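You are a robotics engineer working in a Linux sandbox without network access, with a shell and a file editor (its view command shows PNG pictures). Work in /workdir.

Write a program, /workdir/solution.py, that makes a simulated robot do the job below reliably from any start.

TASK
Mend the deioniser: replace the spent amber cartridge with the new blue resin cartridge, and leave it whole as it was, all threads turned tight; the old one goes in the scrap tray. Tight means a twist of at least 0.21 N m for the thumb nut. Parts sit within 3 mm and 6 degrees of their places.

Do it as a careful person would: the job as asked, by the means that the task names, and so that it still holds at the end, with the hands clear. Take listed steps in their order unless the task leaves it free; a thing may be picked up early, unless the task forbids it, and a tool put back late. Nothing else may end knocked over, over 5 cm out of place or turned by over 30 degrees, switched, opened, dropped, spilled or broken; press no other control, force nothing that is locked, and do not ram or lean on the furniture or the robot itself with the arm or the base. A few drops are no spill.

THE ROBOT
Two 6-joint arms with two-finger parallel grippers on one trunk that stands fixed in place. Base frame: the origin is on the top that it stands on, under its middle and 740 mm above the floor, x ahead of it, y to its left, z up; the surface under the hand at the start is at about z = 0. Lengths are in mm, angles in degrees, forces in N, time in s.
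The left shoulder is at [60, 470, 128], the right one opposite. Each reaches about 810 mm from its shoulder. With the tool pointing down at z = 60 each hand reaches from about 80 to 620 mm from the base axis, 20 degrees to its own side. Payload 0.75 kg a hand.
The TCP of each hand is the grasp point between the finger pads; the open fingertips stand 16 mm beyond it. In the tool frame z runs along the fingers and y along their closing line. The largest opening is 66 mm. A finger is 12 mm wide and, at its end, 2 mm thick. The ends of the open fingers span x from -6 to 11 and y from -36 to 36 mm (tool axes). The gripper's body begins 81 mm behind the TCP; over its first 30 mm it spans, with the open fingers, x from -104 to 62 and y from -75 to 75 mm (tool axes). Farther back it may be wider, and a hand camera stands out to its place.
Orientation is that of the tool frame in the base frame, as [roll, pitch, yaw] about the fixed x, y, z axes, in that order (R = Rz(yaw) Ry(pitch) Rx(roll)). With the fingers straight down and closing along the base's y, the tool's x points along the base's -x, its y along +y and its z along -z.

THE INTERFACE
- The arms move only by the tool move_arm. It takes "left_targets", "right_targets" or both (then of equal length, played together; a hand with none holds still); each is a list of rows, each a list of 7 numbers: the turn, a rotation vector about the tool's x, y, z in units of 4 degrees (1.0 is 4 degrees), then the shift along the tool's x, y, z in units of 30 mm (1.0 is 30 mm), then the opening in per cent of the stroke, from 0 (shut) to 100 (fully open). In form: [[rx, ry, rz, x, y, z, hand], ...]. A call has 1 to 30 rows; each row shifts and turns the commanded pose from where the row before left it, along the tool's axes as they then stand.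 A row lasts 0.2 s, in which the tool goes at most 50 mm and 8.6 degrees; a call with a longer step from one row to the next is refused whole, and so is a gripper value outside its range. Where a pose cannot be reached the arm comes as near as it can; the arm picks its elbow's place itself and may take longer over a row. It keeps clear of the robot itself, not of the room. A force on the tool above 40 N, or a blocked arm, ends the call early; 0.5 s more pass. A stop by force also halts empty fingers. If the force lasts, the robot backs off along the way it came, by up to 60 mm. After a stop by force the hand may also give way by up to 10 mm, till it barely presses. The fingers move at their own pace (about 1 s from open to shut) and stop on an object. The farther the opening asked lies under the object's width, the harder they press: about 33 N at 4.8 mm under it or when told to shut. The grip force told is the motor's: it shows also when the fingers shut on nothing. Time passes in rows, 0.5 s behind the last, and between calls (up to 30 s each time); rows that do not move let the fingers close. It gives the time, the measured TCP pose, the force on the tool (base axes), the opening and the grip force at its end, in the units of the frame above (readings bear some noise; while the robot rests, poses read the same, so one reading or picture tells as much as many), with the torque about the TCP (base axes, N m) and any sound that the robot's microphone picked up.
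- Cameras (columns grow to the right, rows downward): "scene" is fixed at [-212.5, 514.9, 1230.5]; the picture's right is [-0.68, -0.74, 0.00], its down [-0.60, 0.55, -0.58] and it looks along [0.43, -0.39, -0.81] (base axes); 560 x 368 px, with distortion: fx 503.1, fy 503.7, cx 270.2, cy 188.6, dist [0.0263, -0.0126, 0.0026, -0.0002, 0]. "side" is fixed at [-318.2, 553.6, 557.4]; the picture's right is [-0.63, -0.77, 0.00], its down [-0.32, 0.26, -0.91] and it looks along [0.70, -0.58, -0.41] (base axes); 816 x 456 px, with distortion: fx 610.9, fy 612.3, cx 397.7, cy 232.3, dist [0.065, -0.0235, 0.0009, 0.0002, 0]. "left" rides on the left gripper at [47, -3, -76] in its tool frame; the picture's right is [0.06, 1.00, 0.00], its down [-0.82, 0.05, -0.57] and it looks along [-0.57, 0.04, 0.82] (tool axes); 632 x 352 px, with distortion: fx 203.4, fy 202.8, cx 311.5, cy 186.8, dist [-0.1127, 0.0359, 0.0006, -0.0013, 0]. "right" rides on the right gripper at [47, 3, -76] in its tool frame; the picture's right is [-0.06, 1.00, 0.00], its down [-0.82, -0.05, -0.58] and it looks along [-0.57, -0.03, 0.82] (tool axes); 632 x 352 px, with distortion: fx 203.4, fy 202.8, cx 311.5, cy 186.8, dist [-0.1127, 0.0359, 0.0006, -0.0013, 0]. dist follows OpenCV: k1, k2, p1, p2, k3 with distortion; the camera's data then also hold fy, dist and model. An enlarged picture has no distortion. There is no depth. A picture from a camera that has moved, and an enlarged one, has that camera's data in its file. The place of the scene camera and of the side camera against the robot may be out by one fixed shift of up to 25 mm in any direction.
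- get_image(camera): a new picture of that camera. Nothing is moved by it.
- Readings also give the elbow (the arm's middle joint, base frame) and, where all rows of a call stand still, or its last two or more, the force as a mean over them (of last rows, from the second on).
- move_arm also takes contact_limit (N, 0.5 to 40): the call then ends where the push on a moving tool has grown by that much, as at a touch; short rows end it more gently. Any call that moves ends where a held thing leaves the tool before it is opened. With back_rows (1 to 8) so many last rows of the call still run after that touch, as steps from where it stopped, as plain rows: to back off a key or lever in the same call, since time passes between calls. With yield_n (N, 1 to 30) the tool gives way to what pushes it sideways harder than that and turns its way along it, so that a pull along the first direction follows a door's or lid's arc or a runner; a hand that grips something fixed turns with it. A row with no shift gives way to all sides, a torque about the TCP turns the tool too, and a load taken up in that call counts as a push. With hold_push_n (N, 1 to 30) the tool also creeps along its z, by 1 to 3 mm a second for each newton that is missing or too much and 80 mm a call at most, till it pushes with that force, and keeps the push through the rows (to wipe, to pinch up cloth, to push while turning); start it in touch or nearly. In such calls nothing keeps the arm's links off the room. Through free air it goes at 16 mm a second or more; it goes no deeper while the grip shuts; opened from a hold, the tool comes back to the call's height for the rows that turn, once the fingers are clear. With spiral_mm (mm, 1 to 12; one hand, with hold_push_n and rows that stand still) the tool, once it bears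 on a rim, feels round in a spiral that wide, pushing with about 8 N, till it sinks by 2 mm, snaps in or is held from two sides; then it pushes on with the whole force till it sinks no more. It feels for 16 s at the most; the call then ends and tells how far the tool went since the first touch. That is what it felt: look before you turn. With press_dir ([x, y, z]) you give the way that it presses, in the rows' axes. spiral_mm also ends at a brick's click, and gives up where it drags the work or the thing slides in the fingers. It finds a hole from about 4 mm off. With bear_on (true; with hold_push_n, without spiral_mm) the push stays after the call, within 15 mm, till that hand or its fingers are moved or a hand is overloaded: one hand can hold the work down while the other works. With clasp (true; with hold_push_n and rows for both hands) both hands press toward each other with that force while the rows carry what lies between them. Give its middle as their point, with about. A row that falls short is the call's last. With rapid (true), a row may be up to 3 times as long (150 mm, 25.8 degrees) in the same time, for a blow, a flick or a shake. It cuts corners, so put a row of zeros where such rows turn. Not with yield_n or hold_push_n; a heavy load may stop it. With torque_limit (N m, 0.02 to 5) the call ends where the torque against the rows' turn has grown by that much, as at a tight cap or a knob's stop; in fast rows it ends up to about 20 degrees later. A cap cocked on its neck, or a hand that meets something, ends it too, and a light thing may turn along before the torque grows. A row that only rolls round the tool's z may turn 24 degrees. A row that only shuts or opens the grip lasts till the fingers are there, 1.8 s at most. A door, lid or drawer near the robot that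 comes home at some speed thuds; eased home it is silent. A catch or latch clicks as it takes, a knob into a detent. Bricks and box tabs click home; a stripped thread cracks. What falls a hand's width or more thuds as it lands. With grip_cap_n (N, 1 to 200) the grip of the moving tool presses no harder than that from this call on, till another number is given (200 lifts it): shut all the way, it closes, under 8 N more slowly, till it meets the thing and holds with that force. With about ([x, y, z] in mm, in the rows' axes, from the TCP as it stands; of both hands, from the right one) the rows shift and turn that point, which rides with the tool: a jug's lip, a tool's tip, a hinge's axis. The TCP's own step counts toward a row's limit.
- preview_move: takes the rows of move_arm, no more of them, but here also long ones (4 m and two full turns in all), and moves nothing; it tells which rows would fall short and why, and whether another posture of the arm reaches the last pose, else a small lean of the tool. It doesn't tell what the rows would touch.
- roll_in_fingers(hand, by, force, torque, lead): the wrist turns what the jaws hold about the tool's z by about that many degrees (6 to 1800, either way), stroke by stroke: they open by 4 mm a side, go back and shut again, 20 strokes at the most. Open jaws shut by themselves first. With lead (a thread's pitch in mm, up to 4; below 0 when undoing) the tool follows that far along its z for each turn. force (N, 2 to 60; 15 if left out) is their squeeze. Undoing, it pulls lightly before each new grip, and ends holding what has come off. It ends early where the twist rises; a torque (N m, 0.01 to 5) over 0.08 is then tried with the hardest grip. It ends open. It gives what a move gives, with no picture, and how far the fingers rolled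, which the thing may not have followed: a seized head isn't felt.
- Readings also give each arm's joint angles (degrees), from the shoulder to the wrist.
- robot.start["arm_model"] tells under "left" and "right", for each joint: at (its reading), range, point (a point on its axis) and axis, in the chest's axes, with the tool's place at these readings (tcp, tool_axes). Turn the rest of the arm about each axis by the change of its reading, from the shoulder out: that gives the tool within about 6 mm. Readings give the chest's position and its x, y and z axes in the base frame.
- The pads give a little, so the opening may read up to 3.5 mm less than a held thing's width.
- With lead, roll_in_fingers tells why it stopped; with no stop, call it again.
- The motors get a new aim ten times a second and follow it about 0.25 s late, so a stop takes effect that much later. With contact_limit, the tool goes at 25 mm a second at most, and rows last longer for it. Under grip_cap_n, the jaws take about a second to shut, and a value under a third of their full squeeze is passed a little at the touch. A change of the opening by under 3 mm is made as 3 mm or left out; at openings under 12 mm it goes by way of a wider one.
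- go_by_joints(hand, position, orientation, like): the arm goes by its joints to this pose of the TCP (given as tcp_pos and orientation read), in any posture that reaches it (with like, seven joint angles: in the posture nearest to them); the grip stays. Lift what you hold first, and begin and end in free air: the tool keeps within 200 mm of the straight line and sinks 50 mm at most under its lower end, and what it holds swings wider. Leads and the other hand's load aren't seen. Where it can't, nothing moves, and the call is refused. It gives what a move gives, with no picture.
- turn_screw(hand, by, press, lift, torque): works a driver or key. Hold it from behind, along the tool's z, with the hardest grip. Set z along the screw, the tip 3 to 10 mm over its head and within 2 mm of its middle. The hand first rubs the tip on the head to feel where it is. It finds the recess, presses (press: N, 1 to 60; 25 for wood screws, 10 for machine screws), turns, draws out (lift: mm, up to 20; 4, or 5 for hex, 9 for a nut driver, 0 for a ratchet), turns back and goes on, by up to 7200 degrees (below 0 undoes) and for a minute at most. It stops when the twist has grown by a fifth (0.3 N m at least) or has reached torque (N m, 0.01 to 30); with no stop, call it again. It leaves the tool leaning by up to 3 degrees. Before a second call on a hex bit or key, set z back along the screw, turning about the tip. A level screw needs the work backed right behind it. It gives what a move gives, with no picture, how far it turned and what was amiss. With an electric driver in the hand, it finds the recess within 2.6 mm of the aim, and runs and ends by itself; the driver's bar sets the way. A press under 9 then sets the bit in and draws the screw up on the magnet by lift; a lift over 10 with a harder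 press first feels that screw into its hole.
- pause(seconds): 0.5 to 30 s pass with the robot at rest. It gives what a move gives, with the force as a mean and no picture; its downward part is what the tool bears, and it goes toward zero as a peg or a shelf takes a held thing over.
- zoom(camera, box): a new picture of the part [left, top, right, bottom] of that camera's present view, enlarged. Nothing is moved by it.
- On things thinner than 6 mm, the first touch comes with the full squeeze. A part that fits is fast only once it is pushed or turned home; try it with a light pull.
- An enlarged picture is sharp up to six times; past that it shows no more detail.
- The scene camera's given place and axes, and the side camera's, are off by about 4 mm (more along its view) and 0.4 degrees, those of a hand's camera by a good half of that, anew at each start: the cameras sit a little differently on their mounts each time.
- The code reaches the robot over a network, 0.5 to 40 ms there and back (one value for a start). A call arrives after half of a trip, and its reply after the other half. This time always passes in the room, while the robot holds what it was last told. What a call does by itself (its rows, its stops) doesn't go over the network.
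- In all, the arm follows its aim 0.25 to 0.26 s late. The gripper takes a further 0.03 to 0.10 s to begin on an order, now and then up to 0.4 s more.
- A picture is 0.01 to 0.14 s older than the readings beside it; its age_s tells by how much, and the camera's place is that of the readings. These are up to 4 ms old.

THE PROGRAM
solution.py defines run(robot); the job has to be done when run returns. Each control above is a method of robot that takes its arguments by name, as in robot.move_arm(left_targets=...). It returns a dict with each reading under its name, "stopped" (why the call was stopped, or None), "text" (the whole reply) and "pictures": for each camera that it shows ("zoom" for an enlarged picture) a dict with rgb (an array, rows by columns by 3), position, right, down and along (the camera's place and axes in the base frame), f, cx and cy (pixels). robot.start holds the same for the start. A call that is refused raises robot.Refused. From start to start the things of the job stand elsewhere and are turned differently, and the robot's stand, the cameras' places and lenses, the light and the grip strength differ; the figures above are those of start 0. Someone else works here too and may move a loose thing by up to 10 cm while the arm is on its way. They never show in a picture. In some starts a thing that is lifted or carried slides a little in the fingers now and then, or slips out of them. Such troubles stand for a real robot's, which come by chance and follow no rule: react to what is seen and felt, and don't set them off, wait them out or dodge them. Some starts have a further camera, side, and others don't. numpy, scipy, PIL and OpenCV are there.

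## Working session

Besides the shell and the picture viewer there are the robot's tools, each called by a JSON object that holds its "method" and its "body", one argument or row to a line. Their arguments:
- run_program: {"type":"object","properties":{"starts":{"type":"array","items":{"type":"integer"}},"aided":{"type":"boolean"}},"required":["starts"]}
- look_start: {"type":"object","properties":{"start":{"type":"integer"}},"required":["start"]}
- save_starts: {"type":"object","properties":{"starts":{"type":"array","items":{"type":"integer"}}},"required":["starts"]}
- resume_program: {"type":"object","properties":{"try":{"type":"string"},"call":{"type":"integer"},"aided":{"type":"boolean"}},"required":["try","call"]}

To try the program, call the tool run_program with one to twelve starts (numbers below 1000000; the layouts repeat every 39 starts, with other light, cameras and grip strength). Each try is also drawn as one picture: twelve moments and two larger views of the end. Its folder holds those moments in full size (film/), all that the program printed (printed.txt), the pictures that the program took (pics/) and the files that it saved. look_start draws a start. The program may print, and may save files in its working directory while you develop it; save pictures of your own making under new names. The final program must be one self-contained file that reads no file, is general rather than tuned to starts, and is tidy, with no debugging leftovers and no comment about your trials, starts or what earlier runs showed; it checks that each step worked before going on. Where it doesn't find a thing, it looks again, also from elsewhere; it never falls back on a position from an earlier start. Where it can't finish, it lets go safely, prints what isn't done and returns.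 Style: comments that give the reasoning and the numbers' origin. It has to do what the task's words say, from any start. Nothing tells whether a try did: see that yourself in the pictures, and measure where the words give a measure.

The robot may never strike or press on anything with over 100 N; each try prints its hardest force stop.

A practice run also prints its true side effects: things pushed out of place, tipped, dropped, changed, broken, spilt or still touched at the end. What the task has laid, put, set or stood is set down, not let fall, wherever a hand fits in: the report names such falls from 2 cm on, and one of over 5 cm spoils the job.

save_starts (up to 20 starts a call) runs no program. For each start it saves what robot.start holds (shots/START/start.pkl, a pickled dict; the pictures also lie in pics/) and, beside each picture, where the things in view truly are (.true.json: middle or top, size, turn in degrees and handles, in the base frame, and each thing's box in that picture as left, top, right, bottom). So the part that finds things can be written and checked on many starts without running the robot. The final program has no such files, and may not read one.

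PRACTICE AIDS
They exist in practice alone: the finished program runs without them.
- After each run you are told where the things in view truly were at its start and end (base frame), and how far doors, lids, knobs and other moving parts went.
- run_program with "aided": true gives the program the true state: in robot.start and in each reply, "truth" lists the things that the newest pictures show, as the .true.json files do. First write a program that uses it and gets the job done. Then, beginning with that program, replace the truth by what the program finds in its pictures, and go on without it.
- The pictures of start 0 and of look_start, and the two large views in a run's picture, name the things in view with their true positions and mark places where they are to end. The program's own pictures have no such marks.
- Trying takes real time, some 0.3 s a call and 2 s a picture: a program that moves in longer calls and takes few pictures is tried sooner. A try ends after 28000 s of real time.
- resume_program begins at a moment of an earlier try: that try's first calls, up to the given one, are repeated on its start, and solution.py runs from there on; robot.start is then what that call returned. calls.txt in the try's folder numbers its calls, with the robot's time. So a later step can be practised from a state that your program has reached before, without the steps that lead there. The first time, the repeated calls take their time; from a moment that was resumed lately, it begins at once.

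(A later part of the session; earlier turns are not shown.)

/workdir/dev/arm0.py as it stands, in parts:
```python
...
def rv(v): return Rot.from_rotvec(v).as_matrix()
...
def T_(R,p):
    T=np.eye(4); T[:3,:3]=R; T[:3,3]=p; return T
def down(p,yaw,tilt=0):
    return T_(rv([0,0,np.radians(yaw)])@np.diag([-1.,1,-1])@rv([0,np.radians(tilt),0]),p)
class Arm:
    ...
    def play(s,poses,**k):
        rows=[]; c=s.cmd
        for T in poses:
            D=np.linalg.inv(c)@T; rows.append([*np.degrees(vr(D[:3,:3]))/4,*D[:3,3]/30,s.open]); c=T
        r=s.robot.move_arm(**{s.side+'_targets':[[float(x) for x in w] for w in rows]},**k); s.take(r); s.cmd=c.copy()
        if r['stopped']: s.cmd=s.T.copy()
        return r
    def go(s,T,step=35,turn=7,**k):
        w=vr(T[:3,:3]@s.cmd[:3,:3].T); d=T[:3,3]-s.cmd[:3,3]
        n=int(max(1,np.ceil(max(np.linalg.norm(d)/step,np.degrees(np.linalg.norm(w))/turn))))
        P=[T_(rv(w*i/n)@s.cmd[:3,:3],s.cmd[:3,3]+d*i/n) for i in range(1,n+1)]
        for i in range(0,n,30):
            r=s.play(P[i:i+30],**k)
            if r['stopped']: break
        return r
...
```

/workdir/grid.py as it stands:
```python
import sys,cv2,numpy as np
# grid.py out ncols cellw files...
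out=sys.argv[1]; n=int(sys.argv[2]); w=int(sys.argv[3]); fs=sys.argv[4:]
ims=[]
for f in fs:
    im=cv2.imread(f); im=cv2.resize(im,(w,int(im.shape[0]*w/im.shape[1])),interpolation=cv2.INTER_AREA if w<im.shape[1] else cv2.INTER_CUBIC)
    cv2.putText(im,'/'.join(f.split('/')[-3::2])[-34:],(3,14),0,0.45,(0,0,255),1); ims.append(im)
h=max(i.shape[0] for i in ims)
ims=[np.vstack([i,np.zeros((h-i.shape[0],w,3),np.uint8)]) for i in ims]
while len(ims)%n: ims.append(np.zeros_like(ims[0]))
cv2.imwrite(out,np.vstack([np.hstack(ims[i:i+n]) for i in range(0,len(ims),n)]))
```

```bash
cd /workdir; for d in $(ls -d runs/* | tail -2); do echo $d; sed -n '1,26p;50,200p' $d/printed.txt; done
```

```text
runs/005_start0
fk [-0.08  0.09 -0.09]
0.3 [ 0.18  0.23 -0.08  0.03  0.28  0.18] [-0.12 -0.08 -0.38 -0.28 -0.02 -0.12] [0.8, 0.7, 2.0]
0.6 [0.3  0.6  0.11 0.44 0.46 0.29] [-0.3  -0.01 -0.49 -0.17 -0.12 -0.3 ] [0.2, 1.0, 1.9]
0.8999999999999999 [0.87 0.86 0.54 0.47 0.69 0.85] [-0.02 -0.07 -0.35 -0.47 -0.18 -0.03] [0.4, 0.1, 1.4]
1.2 [0.87 1.29 0.62 0.98 1.13 0.82] [-0.33  0.07 -0.59 -0.24 -0.03 -0.37] [0.1, 1.2, 2.0]
1.5 [1.43 1.49 0.87 0.99 1.51 1.36] [-0.06 -0.04 -0.62 -0.57  0.05 -0.13] [0.4, -0.1, 1.8]
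1.7999999999999998 [1.49 1.65 1.43 1.52 1.59 1.46] [-0.31 -0.2  -0.38 -0.31 -0.14 -0.33] [1.9, -0.8, 2.1]
1.5 [1.54 1.67 1.47 1.45 1.61 1.42] [ 0.04  0.16 -0.03 -0.05  0.12 -0.09] [-1.7, 2.9, -0.9]
1.2 [1.39 1.7  1.41 1.27 1.38 1.37] [0.19 0.5  0.22 0.08 0.16 0.17] [0.2, -1.8, -1.1]
0.8999999999999999 [1.2  1.67 1.4  0.86 1.1  1.2 ] [ 0.3   0.78  0.51 -0.03  0.18  0.29] [-0.8, 0.0, -2.2]
0.6 [0.97 1.49 0.89 0.47 0.98 1.12] [ 0.37  0.91  0.29 -0.11  0.35  0.5 ] [-0.8, -1.1, -0.8]
0.3 [0.81 1.3  0.52 0.16 0.65 0.98] [ 0.51  1.01  0.22 -0.14  0.34  0.67] [-0.4, 0.2, -2.8]
0.0 [ 0.44  0.89  0.22 -0.17  0.32  0.63] [ 0.44  0.89  0.22 -0.17  0.32  0.63] [0.3, -1.4, -1.4]
-0.3 [ 0.18  0.73 -0.19 -0.45  0.13  0.38] [ 0.48  1.02  0.11 -0.15  0.44  0.68] [-0.6, -0.4, -2.9]
-0.6 [-0.24  0.53 -0.52 -0.72 -0.25 -0.04] [ 0.37  1.11  0.09 -0.14  0.37  0.58] [0.5, -1.9, -1.1]
-0.8999999999999999 [-0.69  0.1  -0.69 -0.89 -0.5  -0.5 ] [ 0.22  0.97  0.22 -0.02  0.42  0.43] [-0.2, -0.3, -2.3]
-1.2 [-0.99 -0.08 -1.05 -0.98 -0.89 -0.71] [0.22 1.08 0.16 0.18 0.35 0.51] [0.1, -1.1, -1.8]
-1.5 [-1.1  -0.42 -1.29 -1.57 -1.28 -0.85] [ 0.4   1.04  0.2  -0.09  0.28  0.67] [-0.5, -0.4, -2.5]
-1.7999999999999998 [-1.52 -0.78 -1.45 -1.61 -1.56 -1.31] [0.29 0.96 0.37 0.14 0.28 0.54] [0.5, -1.4, -2.3]
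-1.5 [-1.53 -0.87 -1.45 -1.6  -1.49 -1.33] [-0.04  0.62  0.07 -0.1   0.01  0.19] [0.6, -1.2, -1.3]
-1.2 [-1.23 -0.9  -1.46 -1.42 -1.22 -1.12] [-0.04  0.31 -0.25 -0.19 -0.05  0.08] [2.1, -1.2, 2.2]
-0.8999999999999999 [-1.   -0.88 -1.41 -1.35 -0.64 -0.88] [-0.1   0.02 -0.5  -0.43  0.24  0.02] [0.7, 1.1, 1.1]
-0.6 [-0.83 -0.9  -0.69 -0.86 -0.71 -0.67] [-0.23 -0.28 -0.1  -0.24 -0.13 -0.08] [0.9, -0.3, 1.4]
-0.3 [-0.57 -0.58 -0.6  -0.49 -0.36 -0.39] [-0.28 -0.27 -0.3  -0.18 -0.07 -0.1 ] [2.0, -0.3, 1.4]
0.0 [-0.1  -0.2  -0.5  -0.53  0.09 -0.01] [-0.1  -0.2  -0.5  -0.53  0.09 -0.01] [0.8, 1.2, 1.8]
0.3 [-0.08  0.08 -0.16 -0.06  0.29  0.02] [-0.38 -0.22 -0.46 -0.36 -0.   -0.28] [-0.1, -0.3, 2.0]
1.2 14 2
[-0.01  3.36 -1.82] [-0.24 -0.34  0.76 -0.2  -0.2  -0.25] -> [ 1.59 -1.04 -1.42] [ 0.3 -0.1  0. ] [ 0.07  0.45 -0.28 -0.27 -0.02  0.07]
[1.56 0.49 0.81] [-0.11 -0.   -0.15 -0.22 -0.05 -0.22] -> [-0.04 -0.81 -1.09] [0.4 0.  0. ] [ 0.23  0.31 -0.17 -0.26  0.16  0.23]
[ 0.07 -3.78 -1.27] [ 0.54  0.74 -0.65 -0.27  0.21  0.75] -> [-0.43  0.62 -3.37] [0.5 0.4 0.1] [ 0.01  0.29  0.29 -0.05  0.05  0.11]
[ 1.82  1.19 -7.73] [-0.28  0.98  0.31 -0.11  0.06 -0.39] -> [ 0.32 -1.01 -2.13] [ 0.4  0.1 -0. ] [ 0.16  0.44 -0.12 -0.18  0.05  0.16]
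[ 3.1  -1.25 -2.33] [-0.17  0.91 -0.63 -0.16  0.23 -0.26] -> [ 0.5   0.95 -2.83] [0.6 0.2 0.1] [-0.03  0.33  0.16 -0.22  0.1   0.07]
[-2.34  1.35 -2.47] [ 0.25 -0.23  0.75 -0.18 -0.15  0.35] -> [-0.14 -0.25 -2.27] [0.5 0.2 0.1] [ 0.14  0.36 -0.   -0.17  0.15  0.24]
1.2 28 1
[ 0.71 -3.04 -3.37] [ 0.35  0.86 -0.39 -0.18  0.03  0.65] -> [ 0.41 -0.24 -1.77] [ 0.3  0.1 -0. ] [ 0.05  0.28  0.01 -0.13  0.    0.05]
[-0.63  2.92 -1.71] [-0.16 -0.31  0.71 -0.13 -0.11 -0.17] -> [ 1.47 -0.78 -2.11] [0.4 0.  0.2] [ 0.06  0.5  -0.22 -0.27  0.02  0.25]
[ 1.17 -2.45 -2.65] [ 0.26  0.8  -0.48 -0.26  0.12  0.46] -> [ 1.67 -0.85 -2.15] [0.5 0.1 0.2] [ 0.04  0.63 -0.37 -0.26  0.17  0.24]
[ 2.77 -1.74 -4.06] [ 0.02  0.95 -0.37 -0.31 -0.05  0.12] -> [-0.03  0.26 -2.96] [0.6 0.1 0.2] [ 0.15  0.31  0.2  -0.31  0.02  0.35]
[ 0.88 -1.53 -2.23] [ 0.22  0.68 -0.39 -0.31  0.23  0.42] -> [ 0.68  0.37 -1.33] [0.5 0.  0.1] [ 0.06  0.28 -0.08 -0.32  0.18  0.16]
[-2.93  0.78 -1.54] [ 0.46 -0.43  0.81 -0.35 -0.29  0.65] -> [ 0.37 -0.32 -2.14] [0.6 0.1 0.2] [ 0.17  0.43 -0.11 -0.32  0.19  0.36]
2 28 1
Traceback (most recent call last):
  File "solution.py", line 20, in run
    a.play(P+[T,T])
    ~~~~~~^^^^^^^^^
  File "/workdir/dev/arm0.py", line 30, in play
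    r=s.robot.move_arm(**{s.side+'_targets':[[float(x) for x in w] for w in rows]},**k); s.take(r); s.cmd=c.copy()
Refused: row 2 steps farther than a row can; nothing moved
runs/005_start5
fk [-0.21  0.16  0.02]
0.3 [ 0.03  0.28 -0.26  0.09  0.33  0.03] [-0.27 -0.03 -0.55 -0.22  0.03 -0.27] [0.2, -0.1, 1.2]
0.6 [0.27 0.52 0.19 0.3  0.47 0.36] [-0.33 -0.1  -0.4  -0.32 -0.11 -0.23] [1.1, -0.7, 1.3]
0.8999999999999999 [0.63 0.96 0.42 0.69 0.9  0.7 ] [-0.26  0.03 -0.47 -0.25  0.04 -0.18] [-0.5, 0.8, 0.8]
1.2 [0.93 1.19 0.8  1.08 1.1  1.08] [-0.26 -0.03 -0.39 -0.16 -0.06 -0.11] [1.0, 0.5, 1.3]
1.5 [1.27 1.66 0.78 1.15 1.69 1.39] [-0.22  0.13 -0.72 -0.4   0.25 -0.1 ] [0.5, -0.3, 1.6]
1.7999999999999998 [1.49 1.77 1.39 1.56 1.65 1.66] [-0.29 -0.09 -0.39 -0.29 -0.1  -0.11] [1.9, 0.4, 1.1]
1.5 [1.53 1.76 1.47 1.33 1.38 1.71] [ 0.04  0.26 -0.02 -0.17 -0.13  0.21] [0.9, -1.7, -0.1]
1.2 [1.52 1.78 1.38 1.15 1.18 1.61] [ 0.33  0.58  0.2  -0.05 -0.03  0.41] [1.1, -1.8, -0.1]
0.8999999999999999 [1.42 1.81 1.33 0.76 1.05 1.52] [ 0.52  0.91  0.44 -0.14  0.13  0.61] [-0.1, -1.6, -2.2]
0.6 [1.14 1.29 1.22 0.38 0.5  1.19] [ 0.54  0.71  0.62 -0.2  -0.12  0.58] [0.5, -2.1, -1.5]
0.3 [0.71 1.25 0.66 0.21 0.49 0.78] [ 0.41  0.96  0.35 -0.08  0.18  0.47] [-0.9, 0.1, -1.7]
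0.0 [ 0.49  0.91  0.59 -0.11 -0.15  0.48] [ 0.49  0.91  0.59 -0.11 -0.15  0.48] [0.3, -2.2, -1.6]
-0.3 [ 0.21  0.54  0.27 -0.26 -0.36  0.11] [ 0.51  0.83  0.57  0.04 -0.06  0.42] [0.1, -0.4, -1.9]
-0.6 [ 0.05  0.33 -0.18 -0.71 -0.25 -0.05] [ 0.65  0.91  0.43 -0.13  0.37  0.57] [0.1, -1.2, -1.5]
-0.8999999999999999 [-0.28 -0.   -0.51 -0.82 -0.51 -0.49] [0.63 0.87 0.39 0.04 0.42 0.44] [-1.1, -0.4, -2.3]
-1.2 [-0.75 -0.15 -1.01 -0.97 -0.72 -0.88] [0.47 1.01 0.2  0.17 0.52 0.36] [-0.5, -0.5, -3.2]
-1.5 [-0.95 -0.69 -0.99 -1.48 -1.4  -1.1 ] [ 0.57  0.77  0.5  -0.03  0.17  0.43] [-0.2, -1.3, -2.0]
-1.7999999999999998 [-1.22 -0.77 -1.26 -1.74 -1.49 -1.4 ] [0.59 1.   0.54 0.01 0.36 0.45] [-0.9, -0.6, -3.0]
-1.5 [-1.25 -0.85 -1.24 -1.74 -1.56 -1.43] [ 0.26  0.64  0.26 -0.25 -0.05  0.1 ] [2.1, -1.9, 0.0]
-1.2 [-1.23 -0.85 -1.31 -1.39 -1.15 -1.4 ] [-0.02  0.36 -0.1  -0.19  0.03 -0.18] [1.2, -0.9, 0.4]
-0.8999999999999999 [-1.22 -0.86 -1.27 -1.31 -0.82 -1.39] [-0.32  0.05 -0.36 -0.41  0.06 -0.48] [2.0, -1.0, 2.9]
-0.6 [-0.99 -0.85 -0.77 -1.04 -0.62 -1.13] [-0.39 -0.24 -0.17 -0.43 -0.04 -0.53] [0.5, -0.9, 2.3]
-0.3 [-0.62 -0.54 -0.6  -0.76 -0.24 -0.65] [-0.33 -0.23 -0.31 -0.45  0.05 -0.35] [1.6, 0.6, 0.4]
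0.0 [-0.42 -0.16 -0.44 -0.38 -0.03 -0.42] [-0.42 -0.16 -0.44 -0.38 -0.03 -0.42] [0.8, 0.3, 1.1]
0.3 [-0.12  0.2  -0.13 -0.06  0.14 -0.12] [-0.41 -0.11 -0.43 -0.37 -0.15 -0.41] [1.5, 0.2, 1.6]
1.2 14 2
[ 0.49  3.76 -1.92] [-0.19 -0.41  0.87 -0.49 -0.35  0.01] -> [ 0.39 -0.84 -1.62] [ 0.3 -0.  -0.1] [ 0.15  0.32 -0.07 -0.2  -0.02  0.05]
[0.66 2.39 0.51] [-0.22 -0.11  0.03 -0.2   0.3  -0.32] -> [-0.04  0.59 -4.09] [ 0.6  0.1 -0.1] [ 0.12  0.25  0.48 -0.32 -0.21  0.02]
[ 0.27 -3.28 -2.37] [ 0.51  0.74 -0.45 -0.34  0.08  0.61] -> [-0.13  0.72 -2.87] [ 0.5  0.1 -0. ] [ 0.09  0.18  0.33 -0.27 -0.08  0.09]
[ 2.52  0.99 -6.83] [-0.28  0.67  0.51 -0.23 -0.45 -0.48] -> [ 0.82  1.89 -3.73] [ 0.9  0.2 -0.2] [-0.06  0.37  0.28 -0.43  0.17 -0.26]
[ 4.   -0.15 -2.63] [-0.35  0.91 -0.57 -0.23  0.25 -0.45] -> [ 0.4  -0.35 -1.73] [0.3 0.  0. ] [ 0.09  0.26  0.02 -0.19 -0.05  0.1 ]
[-2.14  1.75 -2.57] [ 0.18 -0.27  0.81 -0.18 -0.17  0.18] -> [ 0.16  0.45 -5.57] [ 0.8  0.2 -0.1] [ 0.14  0.46  0.51 -0.37 -0.23  0.04]
1.2 28 1
[ 0.31 -1.84 -4.37] [ 0.39  0.6   0.12 -0.4  -0.27  0.39] -> [ 0.61  0.86 -2.87] [0.6 0.3 0.2] [-0.06  0.39  0.08 -0.19  0.17  0.14]
[ 0.37  4.42 -2.31] [-0.41 -0.15  0.64 -0.19  0.16 -0.21] -> [ 0.47  0.82 -3.41] [ 0.7  0.3 -0. ] [-0.    0.42  0.13 -0.25  0.17 -0.01]
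[ 2.37 -3.05 -4.65] [ 0.18  1.24 -0.64 -0.25  0.12  0.09] -> [ 0.87 -0.45 -3.75] [0.6 0.3 0.1] [ 0.05  0.62 -0.04 -0.18  0.07  0.15]
[ 2.97 -0.04 -4.16] [-0.22  0.67 -0.02 -0.25 -0.21 -0.22] -> [-0.23  0.66 -2.26] [ 0.7  0.3 -0.1] [ 0.08  0.36  0.01 -0.22  0.36 -0.02]
[ 0.68 -1.63 -1.23] [ 0.22  0.71 -0.62 -0.23  0.49  0.11] -> [ 0.08 -0.53 -1.73] [0.3 0.  0.1] [ 0.15  0.24  0.04 -0.19 -0.05  0.25]
[-2.43  0.48 -1.94] [ 0.38 -0.18  0.6  -0.26 -0.11  0.58] -> [ 1.87  0.78 -2.14] [0.5 0.1 0.1] [-0.16  0.42 -0.1  -0.26  0.12 -0.06]
2 28 1
Traceback (most recent call last):
  File "solution.py", line 20, in run
    a.play(P+[T,T])
    ~~~~~~^^^^^^^^^
  File "/workdir/dev/arm0.py", line 30, in play
    r=s.robot.move_arm(**{s.side+'_targets':[[float(x) for x in w] for w in rows]},**k); s.take(r); s.cmd=c.copy()
Refused: row 2 steps farther than a row can; nothing moved
```

```bash
cd /workdir; cat > solution.py <<'E'
import sys; sys.path.insert(0,'/workdir/dev')
from arm0 import *
import pickle
def run(robot):
    a=Arm(robot)
    tr={t['name']:t for t in robot.start['truth']}
    b=tr['deioniser base']; c=np.array(b['centre']); c[2]=0; yaw=b['yaw']
    D=T_(rv([0,0,np.radians(yaw)]),c)
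    out=[]
    def shot(T,zooms=()):
        a.go(T); a.play([T,T])
        p=robot.get_image(camera='left')['pictures']['left']
        zs=[robot.zoom(camera='left',box=z)['pictures']['zoom'] for z in zooms]
        out.append(dict(T=a.T.copy(),q=a.q.copy(),pic=p,zooms=zs,D=D,w=a.r['left_grip_width']))
    for (x,y,z,yw,tl) in [(0,0,260,0,0),(0,20,220,0,0),(0,20,200,0,20),(0,-40,190,0,35),(0,20,200,0,-15),(-100,0,190,0,0),(-100,0,165,0,0),(-100,0,165,45,0),(-100,0,165,90,0),(-100,0,165,-45,0),(-100,0,165,-90,0),(0,0,170,-90,0),(0,0,170,90,0),(100,0,165,90,0),(100,0,165,45,0),(100,0,165,0,0),(100,0,165,-45,0),(100,0,190,0,0),(100,-80,190,0,0),(0,-100,190,0,0),(-100,-80,190,0,0),(-180,0,190,-60,0),(0,60,200,0,0),(0,0,260,0,0)]:
        p=D@[x,y,z,1]
        shot(down(p[:3],yaw+90+yw,tl),[[158,20,474,196]])
    pickle.dump(out,open('data.pkl','wb'))
E
```

```text
(no output)
```

{"method": "run_program", "body": {
  "starts": [0,5],
  "aided": true
}}

```text
start 0: the program ran to its end; ended at 66 s after 96 calls; force stops 0; side effects: none; picture: runs/006_start0/film.png
truly, at the start (base frame, mm): deioniser base middle [277.0, 216.0, 67.0], turned -105.0 degrees; carbon cartridge middle [292.0, 272.0, 64.0], turned -105.0 degrees; blue resin cartridge middle [445.0, 102.0, 42.0], turned -34.0 degrees; fine filter cartridge middle [262.0, 160.0, 64.0], turned -105.0 degrees; deioniser head middle [277.0, 216.0, 105.0], turned -105.0 degrees; pressure sleeve middle [302.0, 313.0, 118.0], turned -105.0 degrees; pressure sleeve middle [252.0, 119.0, 118.0], turned -105.0 degrees; thumb nut middle [302.0, 313.0, 131.0], turned -105.0 degrees; thumb nut middle [252.0, 119.0, 131.0], turned -105.0 degrees; spent amber cartridge middle [277.0, 216.0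, 64.0], turned -105.0 degrees; spent tray top [336.0, -62.0, 4.0], turned -101.0 degrees; sealing ring middle [265.0, -430.0, 16.0], turned -90.0 degrees; sonde body middle [390.0, -430.0, 38.0], turned -90.0 degrees; seal rest middle [265.0, -430.0, 7.0], turned -90.0 degrees; battery middle [298.0, -305.0, 30.0], turned -90.0 degrees; battery middle [252.0, -305.0, 30.0], turned -90.0 degrees
truly, at the end (base frame, mm): deioniser base middle [277.0, 216.0, 67.0], turned -105.0 degrees; carbon cartridge middle [292.0, 272.0, 64.0], turned -105.0 degrees; blue resin cartridge middle [445.0, 102.0, 42.0], turned -34.0 degrees; fine filter cartridge middle [262.0, 160.0, 64.0], turned -105.0 degrees; deioniser head middle [277.0, 216.0, 105.0], turned -105.0 degrees; pressure sleeve middle [302.0, 313.0, 118.0], turned -105.0 degrees; pressure sleeve middle [252.0, 119.0, 118.0], turned -105.0 degrees; thumb nut middle [302.0, 313.0, 131.0], turned -105.0 degrees; thumb nut middle [252.0, 119.0, 131.0], turned -105.0 degrees; spent amber cartridge middle [277.0, 216.0, 64.0], turned -105.0 degrees; spent tray top [336.0, -62.0, 4.0], turned -101.0 degrees; sealing ring middle [265.0, -430.0, 16.0], turned -90.0 degrees; sonde body middle [390.0, -430.0, 38.0], turned -90.0 degrees; seal rest middle [265.0, -430.0, 7.0], turned -90.0 degrees; battery middle [298.0, -305.0, 30.0], turned -90.0 degrees; battery middle [252.0, -305.0, 30.0], turned -90.0 degrees

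start 5: the program ran to its end; ended at 68 s after 96 calls; force stops 0; side effects: none; picture: runs/006_start5/film.png
truly, at the start (base frame, mm): deioniser base middle [193.0, 173.0, 67.0], turned -30.0 degrees; carbon cartridge middle [143.0, 202.0, 64.0], turned -30.0 degrees; blue resin cartridge middle [414.0, 352.0, 42.0], turned 103.0 degrees; fine filter cartridge middle [243.0, 143.0, 64.0], turned -30.0 degrees; deioniser head middle [193.0, 173.0, 105.0], turned -30.0 degrees; pressure sleeve middle [107.0, 223.0, 118.0], turned -30.0 degrees; pressure sleeve middle [279.0, 122.0, 118.0], turned -30.0 degrees; thumb nut middle [107.0, 223.0, 131.0], turned -30.0 degrees; thumb nut middle [279.0, 122.0, 131.0], turned -30.0 degrees; spent amber cartridge middle [193.0, 173.0, 64.0], turned -30.0 degrees; spent tray top [402.0, -50.0, 4.0], turned -73.0 degrees; sealing ring middle [265.0, -430.0, 16.0], turned -90.0 degrees; sonde body middle [390.0, -430.0, 38.0], turned -90.0 degrees; seal rest middle [265.0, -430.0, 7.0], turned -90.0 degrees; battery middle [298.0, -305.0, 30.0], turned -90.0 degrees; battery middle [252.0, -305.0, 30.0], turned -90.0 degrees
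truly, at the end (base frame, mm): deioniser base middle [193.0, 173.0, 67.0], turned -30.0 degrees; carbon cartridge middle [143.0, 202.0, 64.0], turned -30.0 degrees; blue resin cartridge middle [414.0, 352.0, 42.0], turned 103.0 degrees; fine filter cartridge middle [243.0, 143.0, 64.0], turned -30.0 degrees; deioniser head middle [193.0, 173.0, 105.0], turned -30.0 degrees; pressure sleeve middle [107.0, 223.0, 118.0], turned -30.0 degrees; pressure sleeve middle [279.0, 122.0, 118.0], turned -30.0 degrees; thumb nut middle [107.0, 223.0, 131.0], turned -30.0 degrees; thumb nut middle [279.0, 122.0, 131.0], turned -30.0 degrees; spent amber cartridge middle [193.0, 173.0, 64.0], turned -30.0 degrees; spent tray top [402.0, -50.0, 4.0], turned -73.0 degrees; sealing ring middle [265.0, -430.0, 16.0], turned -90.0 degrees; sonde body middle [390.0, -430.0, 38.0], turned -90.0 degrees; seal rest middle [265.0, -430.0, 7.0], turned -90.0 degrees; battery middle [298.0, -305.0, 30.0], turned -90.0 degrees; battery middle [252.0, -305.0, 30.0], turned -90.0 degrees
```

```bash
cd /workdir; d=$(ls -d runs/*start0 | tail -1); echo $d; python3 grid.py v/g.png 4 474 $(ls $d/pics/*left.png | tail -24)
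```

```text
runs/006_start0
```

View /workdir/v/g.png

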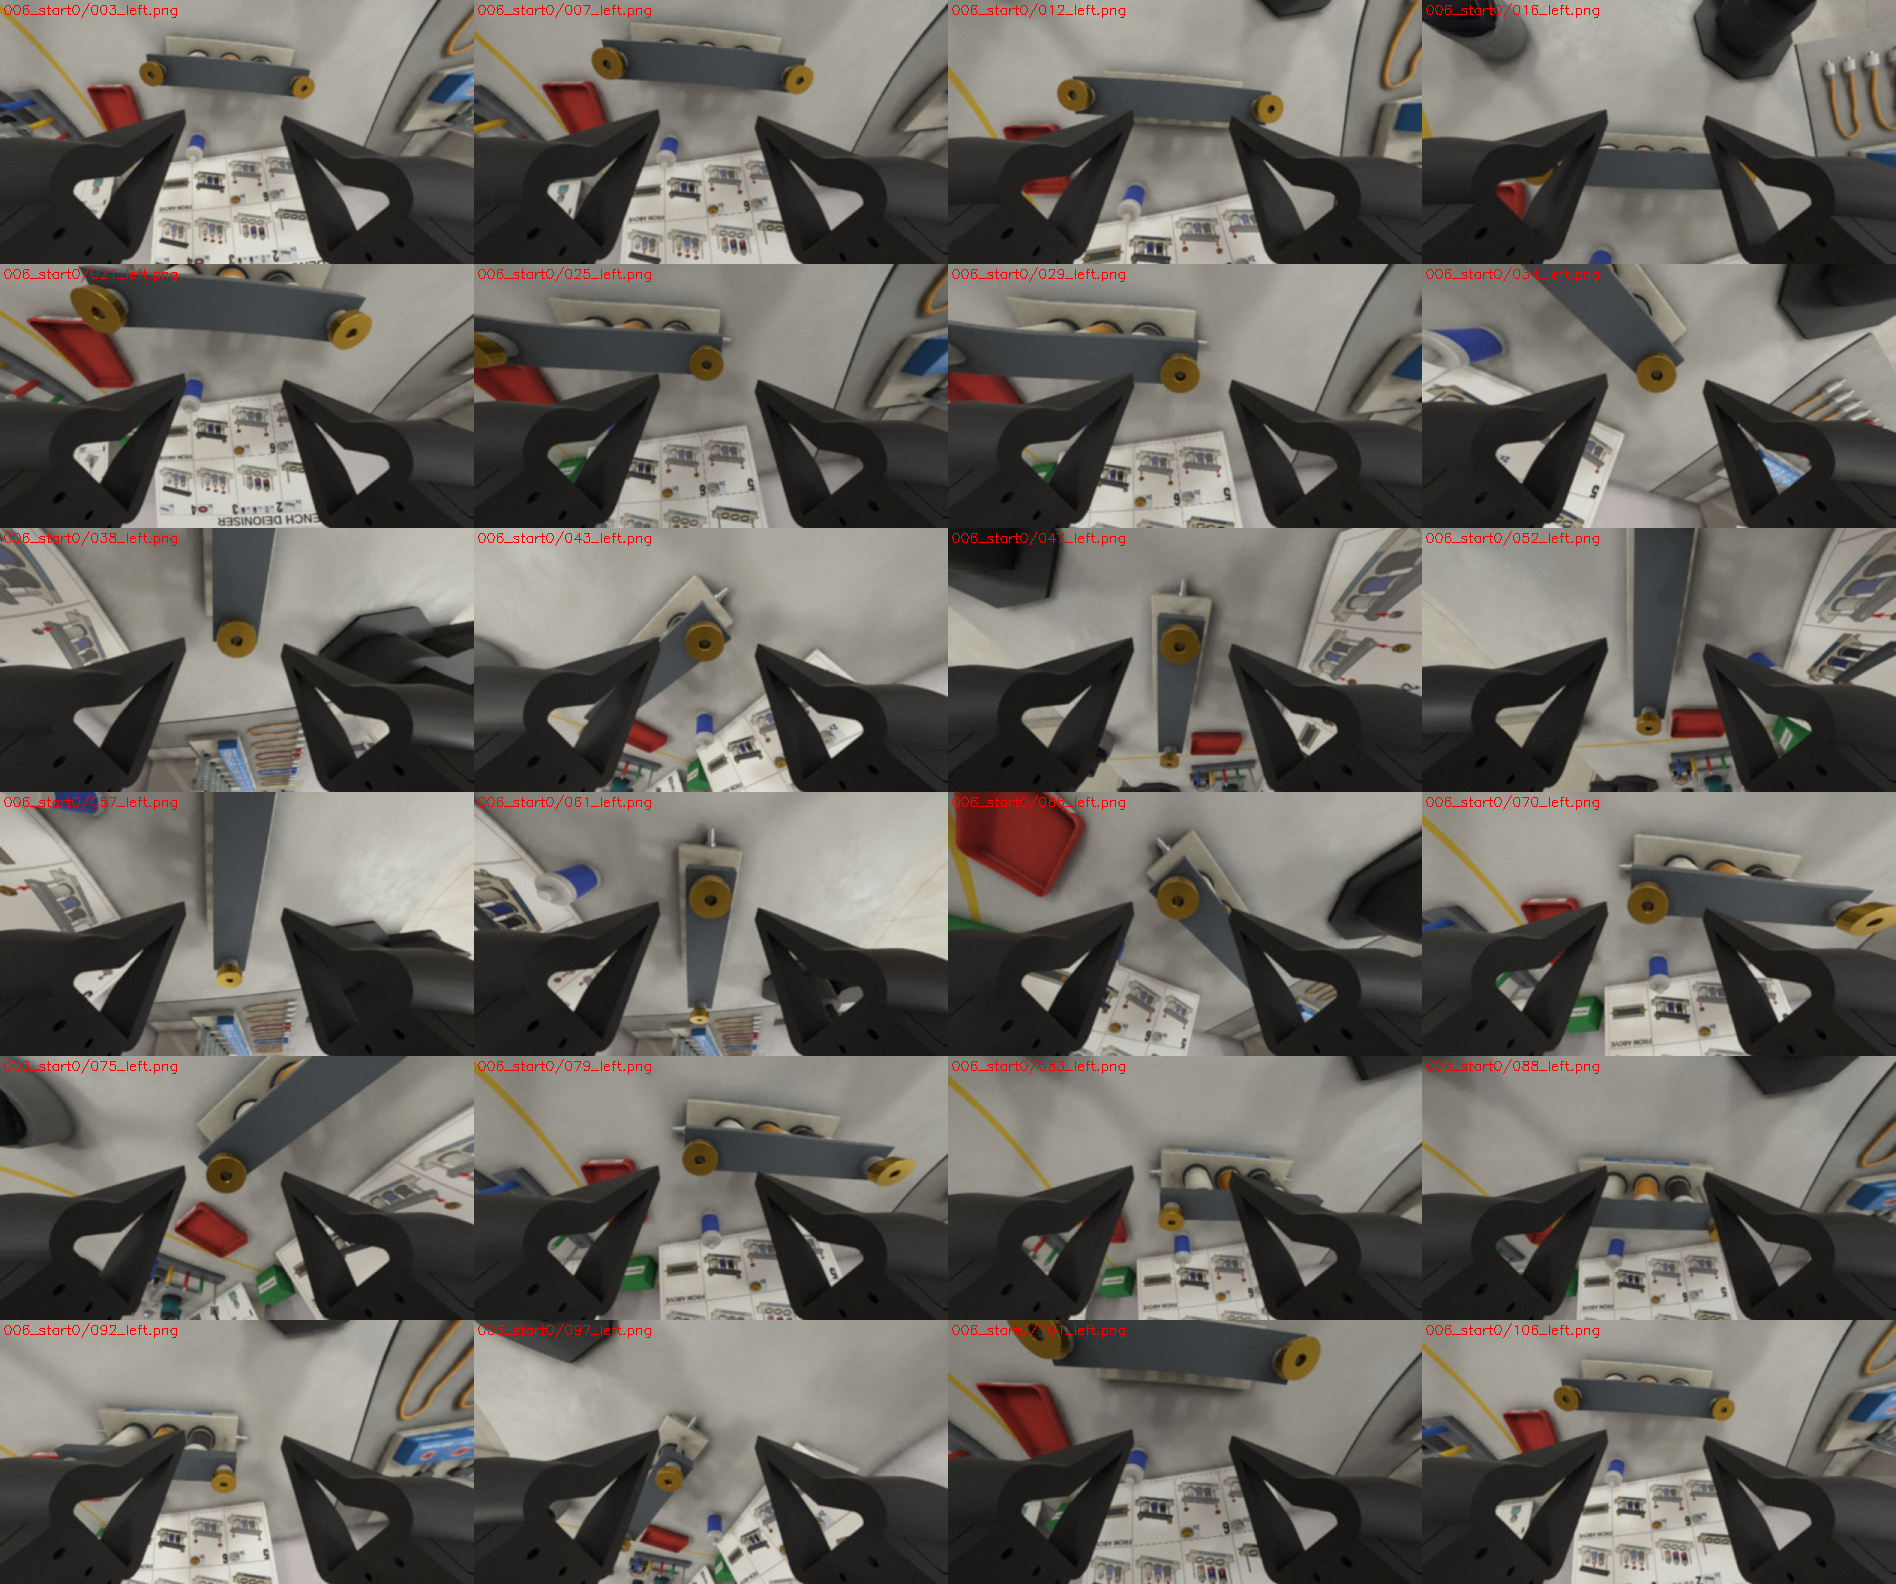

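```bash
cd /workdir; cat > dev/tri.py <<'E'
import sys,pickle,json,cv2,numpy as np
# enlarge hand pictures at 3 openings with a pixel grid
ims=[]
for f in ['061_left','068_left','065_left']:
    im=cv2.imread(f'runs/004_start0/pics/{f}.png'); im=np.clip((im/255.)**.55*255,0,255).astype(np.uint8)
    im=cv2.resize(im[130:,:340],None,fx=3,fy=3,interpolation=cv2.INTER_CUBIC)
    for x in range(0,340,20): cv2.line(im,(x*3+1,0),(x*3+1,8),(0,0,255)); cv2.putText(im,str(x),(x*3,20),0,.4,(0,0,255))
    for y in range(140,352,20): cv2.line(im,(0,(y-130)*3+1),(1020,(y-130)*3+1),(0,100,255)) if 0 else None; cv2.putText(im,str(y),(0,(y-130)*3+5),0,.4,(0,0,255))
    ims.append(im)
cv2.imwrite('v/g.png',np.vstack(ims))
E
python3 dev/tri.py
```

```text
(no output)
```

View /workdir/v/g.png

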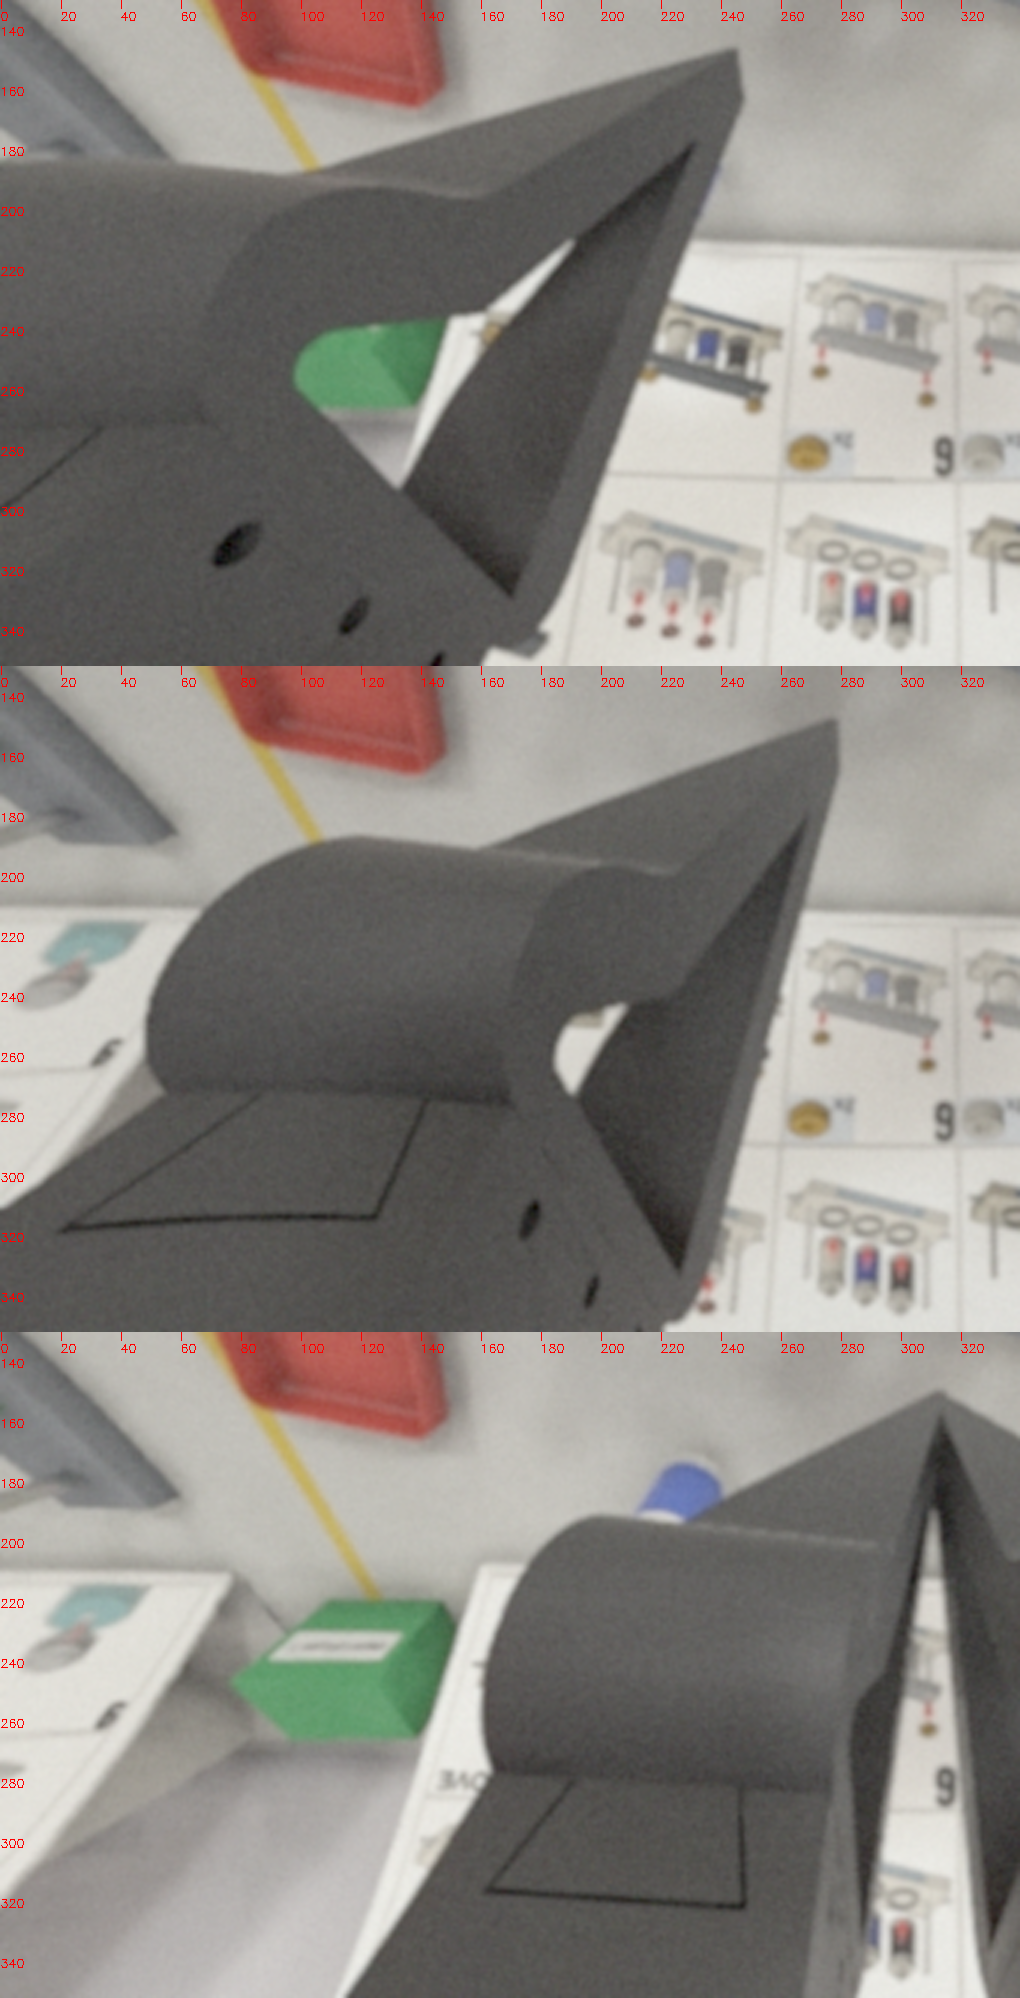

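```bash
cd /workdir; cat > dev/tri.py <<'E'
import sys,pickle,json,cv2,numpy as np
sys.path.insert(0,'dev'); from arm0 import *
from scipy.optimize import least_squares
def cam_in_tool(s):
    st=pickle.load(open(f'shots/{s}/start.pkl','rb')); p=st['pictures']['left']
    T=T_(Rot.from_euler('xyz',st['left_orientation'],degrees=True).as_matrix(),st['left_tcp_pos'])
    return np.linalg.inv(T)@T_(np.c_[p['right'],p['down'],p['along']],p['position']),p
for s in range(12):
    X,p=cam_in_tool(s); print(X[:3,3],X[:3,2],X[:3,0],p['f'],p['cx'],p['cy'],p['rgb'].shape,p['dist'][:2])
X,p=cam_in_tool(0)
K=np.array([[p['f'],0,p['cx']],[0,p['fy'],p['cy']],[0,0,1]])
def pr(P):
    c=(np.array(P)-X[:3,3])@X[:3,:3]
    return cv2.projectPoints(c[None],np.zeros(3),np.zeros(3),K,np.array(p['dist']))[0].ravel()
for n,obs in dict(A={66:(245,145.5),33:(278.5,147.5),0:(312,149.5)},B={66:(248,162),33:(279.5,164)},C={66:(184,328),33:(234,337)},E={33:(120,187),0:(198,191)},F={66:(162,195),33:(224,199)},G={66:(231,177),33:(268,180)},H={66:(171,328),33:(227,332)},I={33:(50,250),0:(160,255)}).items():
    r=least_squares(lambda x:np.concatenate([pr(x-[0,w/2,0])-uv for w,uv in obs.items()]),[0,0,0]); print(n,r.x,r.fun)
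E
python3 dev/tri.py
```

```text
[ 46.55  -2.57 -75.59] [-0.57  0.04  0.82] [ 0.06  1.   -0.  ] 203.4 311.5 186.8 (352, 632, 3) [-0.11  0.04]
[ 46.52  -2.57 -75.4 ] [-0.58  0.03  0.82] [ 0.06  1.   -0.  ] 203.4 311.5 186.8 (352, 632, 3) [-0.11  0.04]
[ 47.01  -3.19 -75.17] [-0.57  0.03  0.82] [0.06 1.   0.  ] 203.4 311.5 186.8 (352, 632, 3) [-0.11  0.04]
[ 46.95  -3.14 -75.32] [-0.57  0.03  0.82] [0.06 1.   0.  ] 203.4 311.5 186.8 (352, 632, 3) [-0.11  0.04]
[ 46.56  -2.91 -75.49] [-0.57  0.03  0.82] [0.06 1.   0.  ] 203.4 311.5 186.8 (352, 632, 3) [-0.11  0.04]
[ 47.16  -2.41 -75.28] [-0.57  0.03  0.82] [ 0.06  1.   -0.  ] 203.4 311.5 186.8 (352, 632, 3) [-0.11  0.04]
[ 46.93  -3.46 -75.17] [-0.57  0.03  0.82] [ 0.06  1.   -0.  ] 203.4 311.5 186.8 (352, 632, 3) [-0.11  0.04]
[ 47.32  -2.44 -75.39] [-0.57  0.03  0.82] [0.06 1.   0.  ] 203.4 311.5 186.8 (352, 632, 3) [-0.11  0.04]
[ 46.92  -2.09 -75.56] [-0.57  0.03  0.82] [0.06 1.   0.  ] 203.4 311.5 186.8 (352, 632, 3) [-0.11  0.04]
[ 47.55  -2.79 -75.38] [-0.57  0.04  0.82] [ 0.06  1.   -0.  ] 203.4 311.5 186.8 (352, 632, 3) [-0.11  0.04]
[ 47.14  -3.36 -75.  ] [-0.57  0.03  0.82] [0.06 1.   0.  ] 203.4 311.5 186.8 (352, 632, 3) [-0.11  0.04]
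[ 46.45  -2.72 -74.99] [-0.57  0.04  0.82] [ 0.06  1.   -0.  ] 203.4 311.5 186.8 (352, 632, 3) [-0.11  0.04]
A [ 4.57  0.35 16.57] [ 0.01  0.4  -0.06 -0.08  0.05 -0.32]
B [-5.13  0.5  17.6 ] [-0.01  0.26  0.01 -0.26]
C [-29.45  -6.46 -52.52] [-0.18  2.93  0.17 -2.99]
E [ 22.31 -23.4  -44.37] [ 0.   -0.01 -0.    0.01]
F [ 13.93  -6.11 -36.18] [-0.02  0.33  0.02 -0.32]
G [-3.02 -2.12 -0.85] [-0.03  0.61  0.03 -0.61]
H [-21.17  -6.46 -54.56] [-0.01  0.26  0.02 -0.26]
I [ 20.03 -23.99 -57.79] [ 0.    0.09  0.01 -0.09]
```

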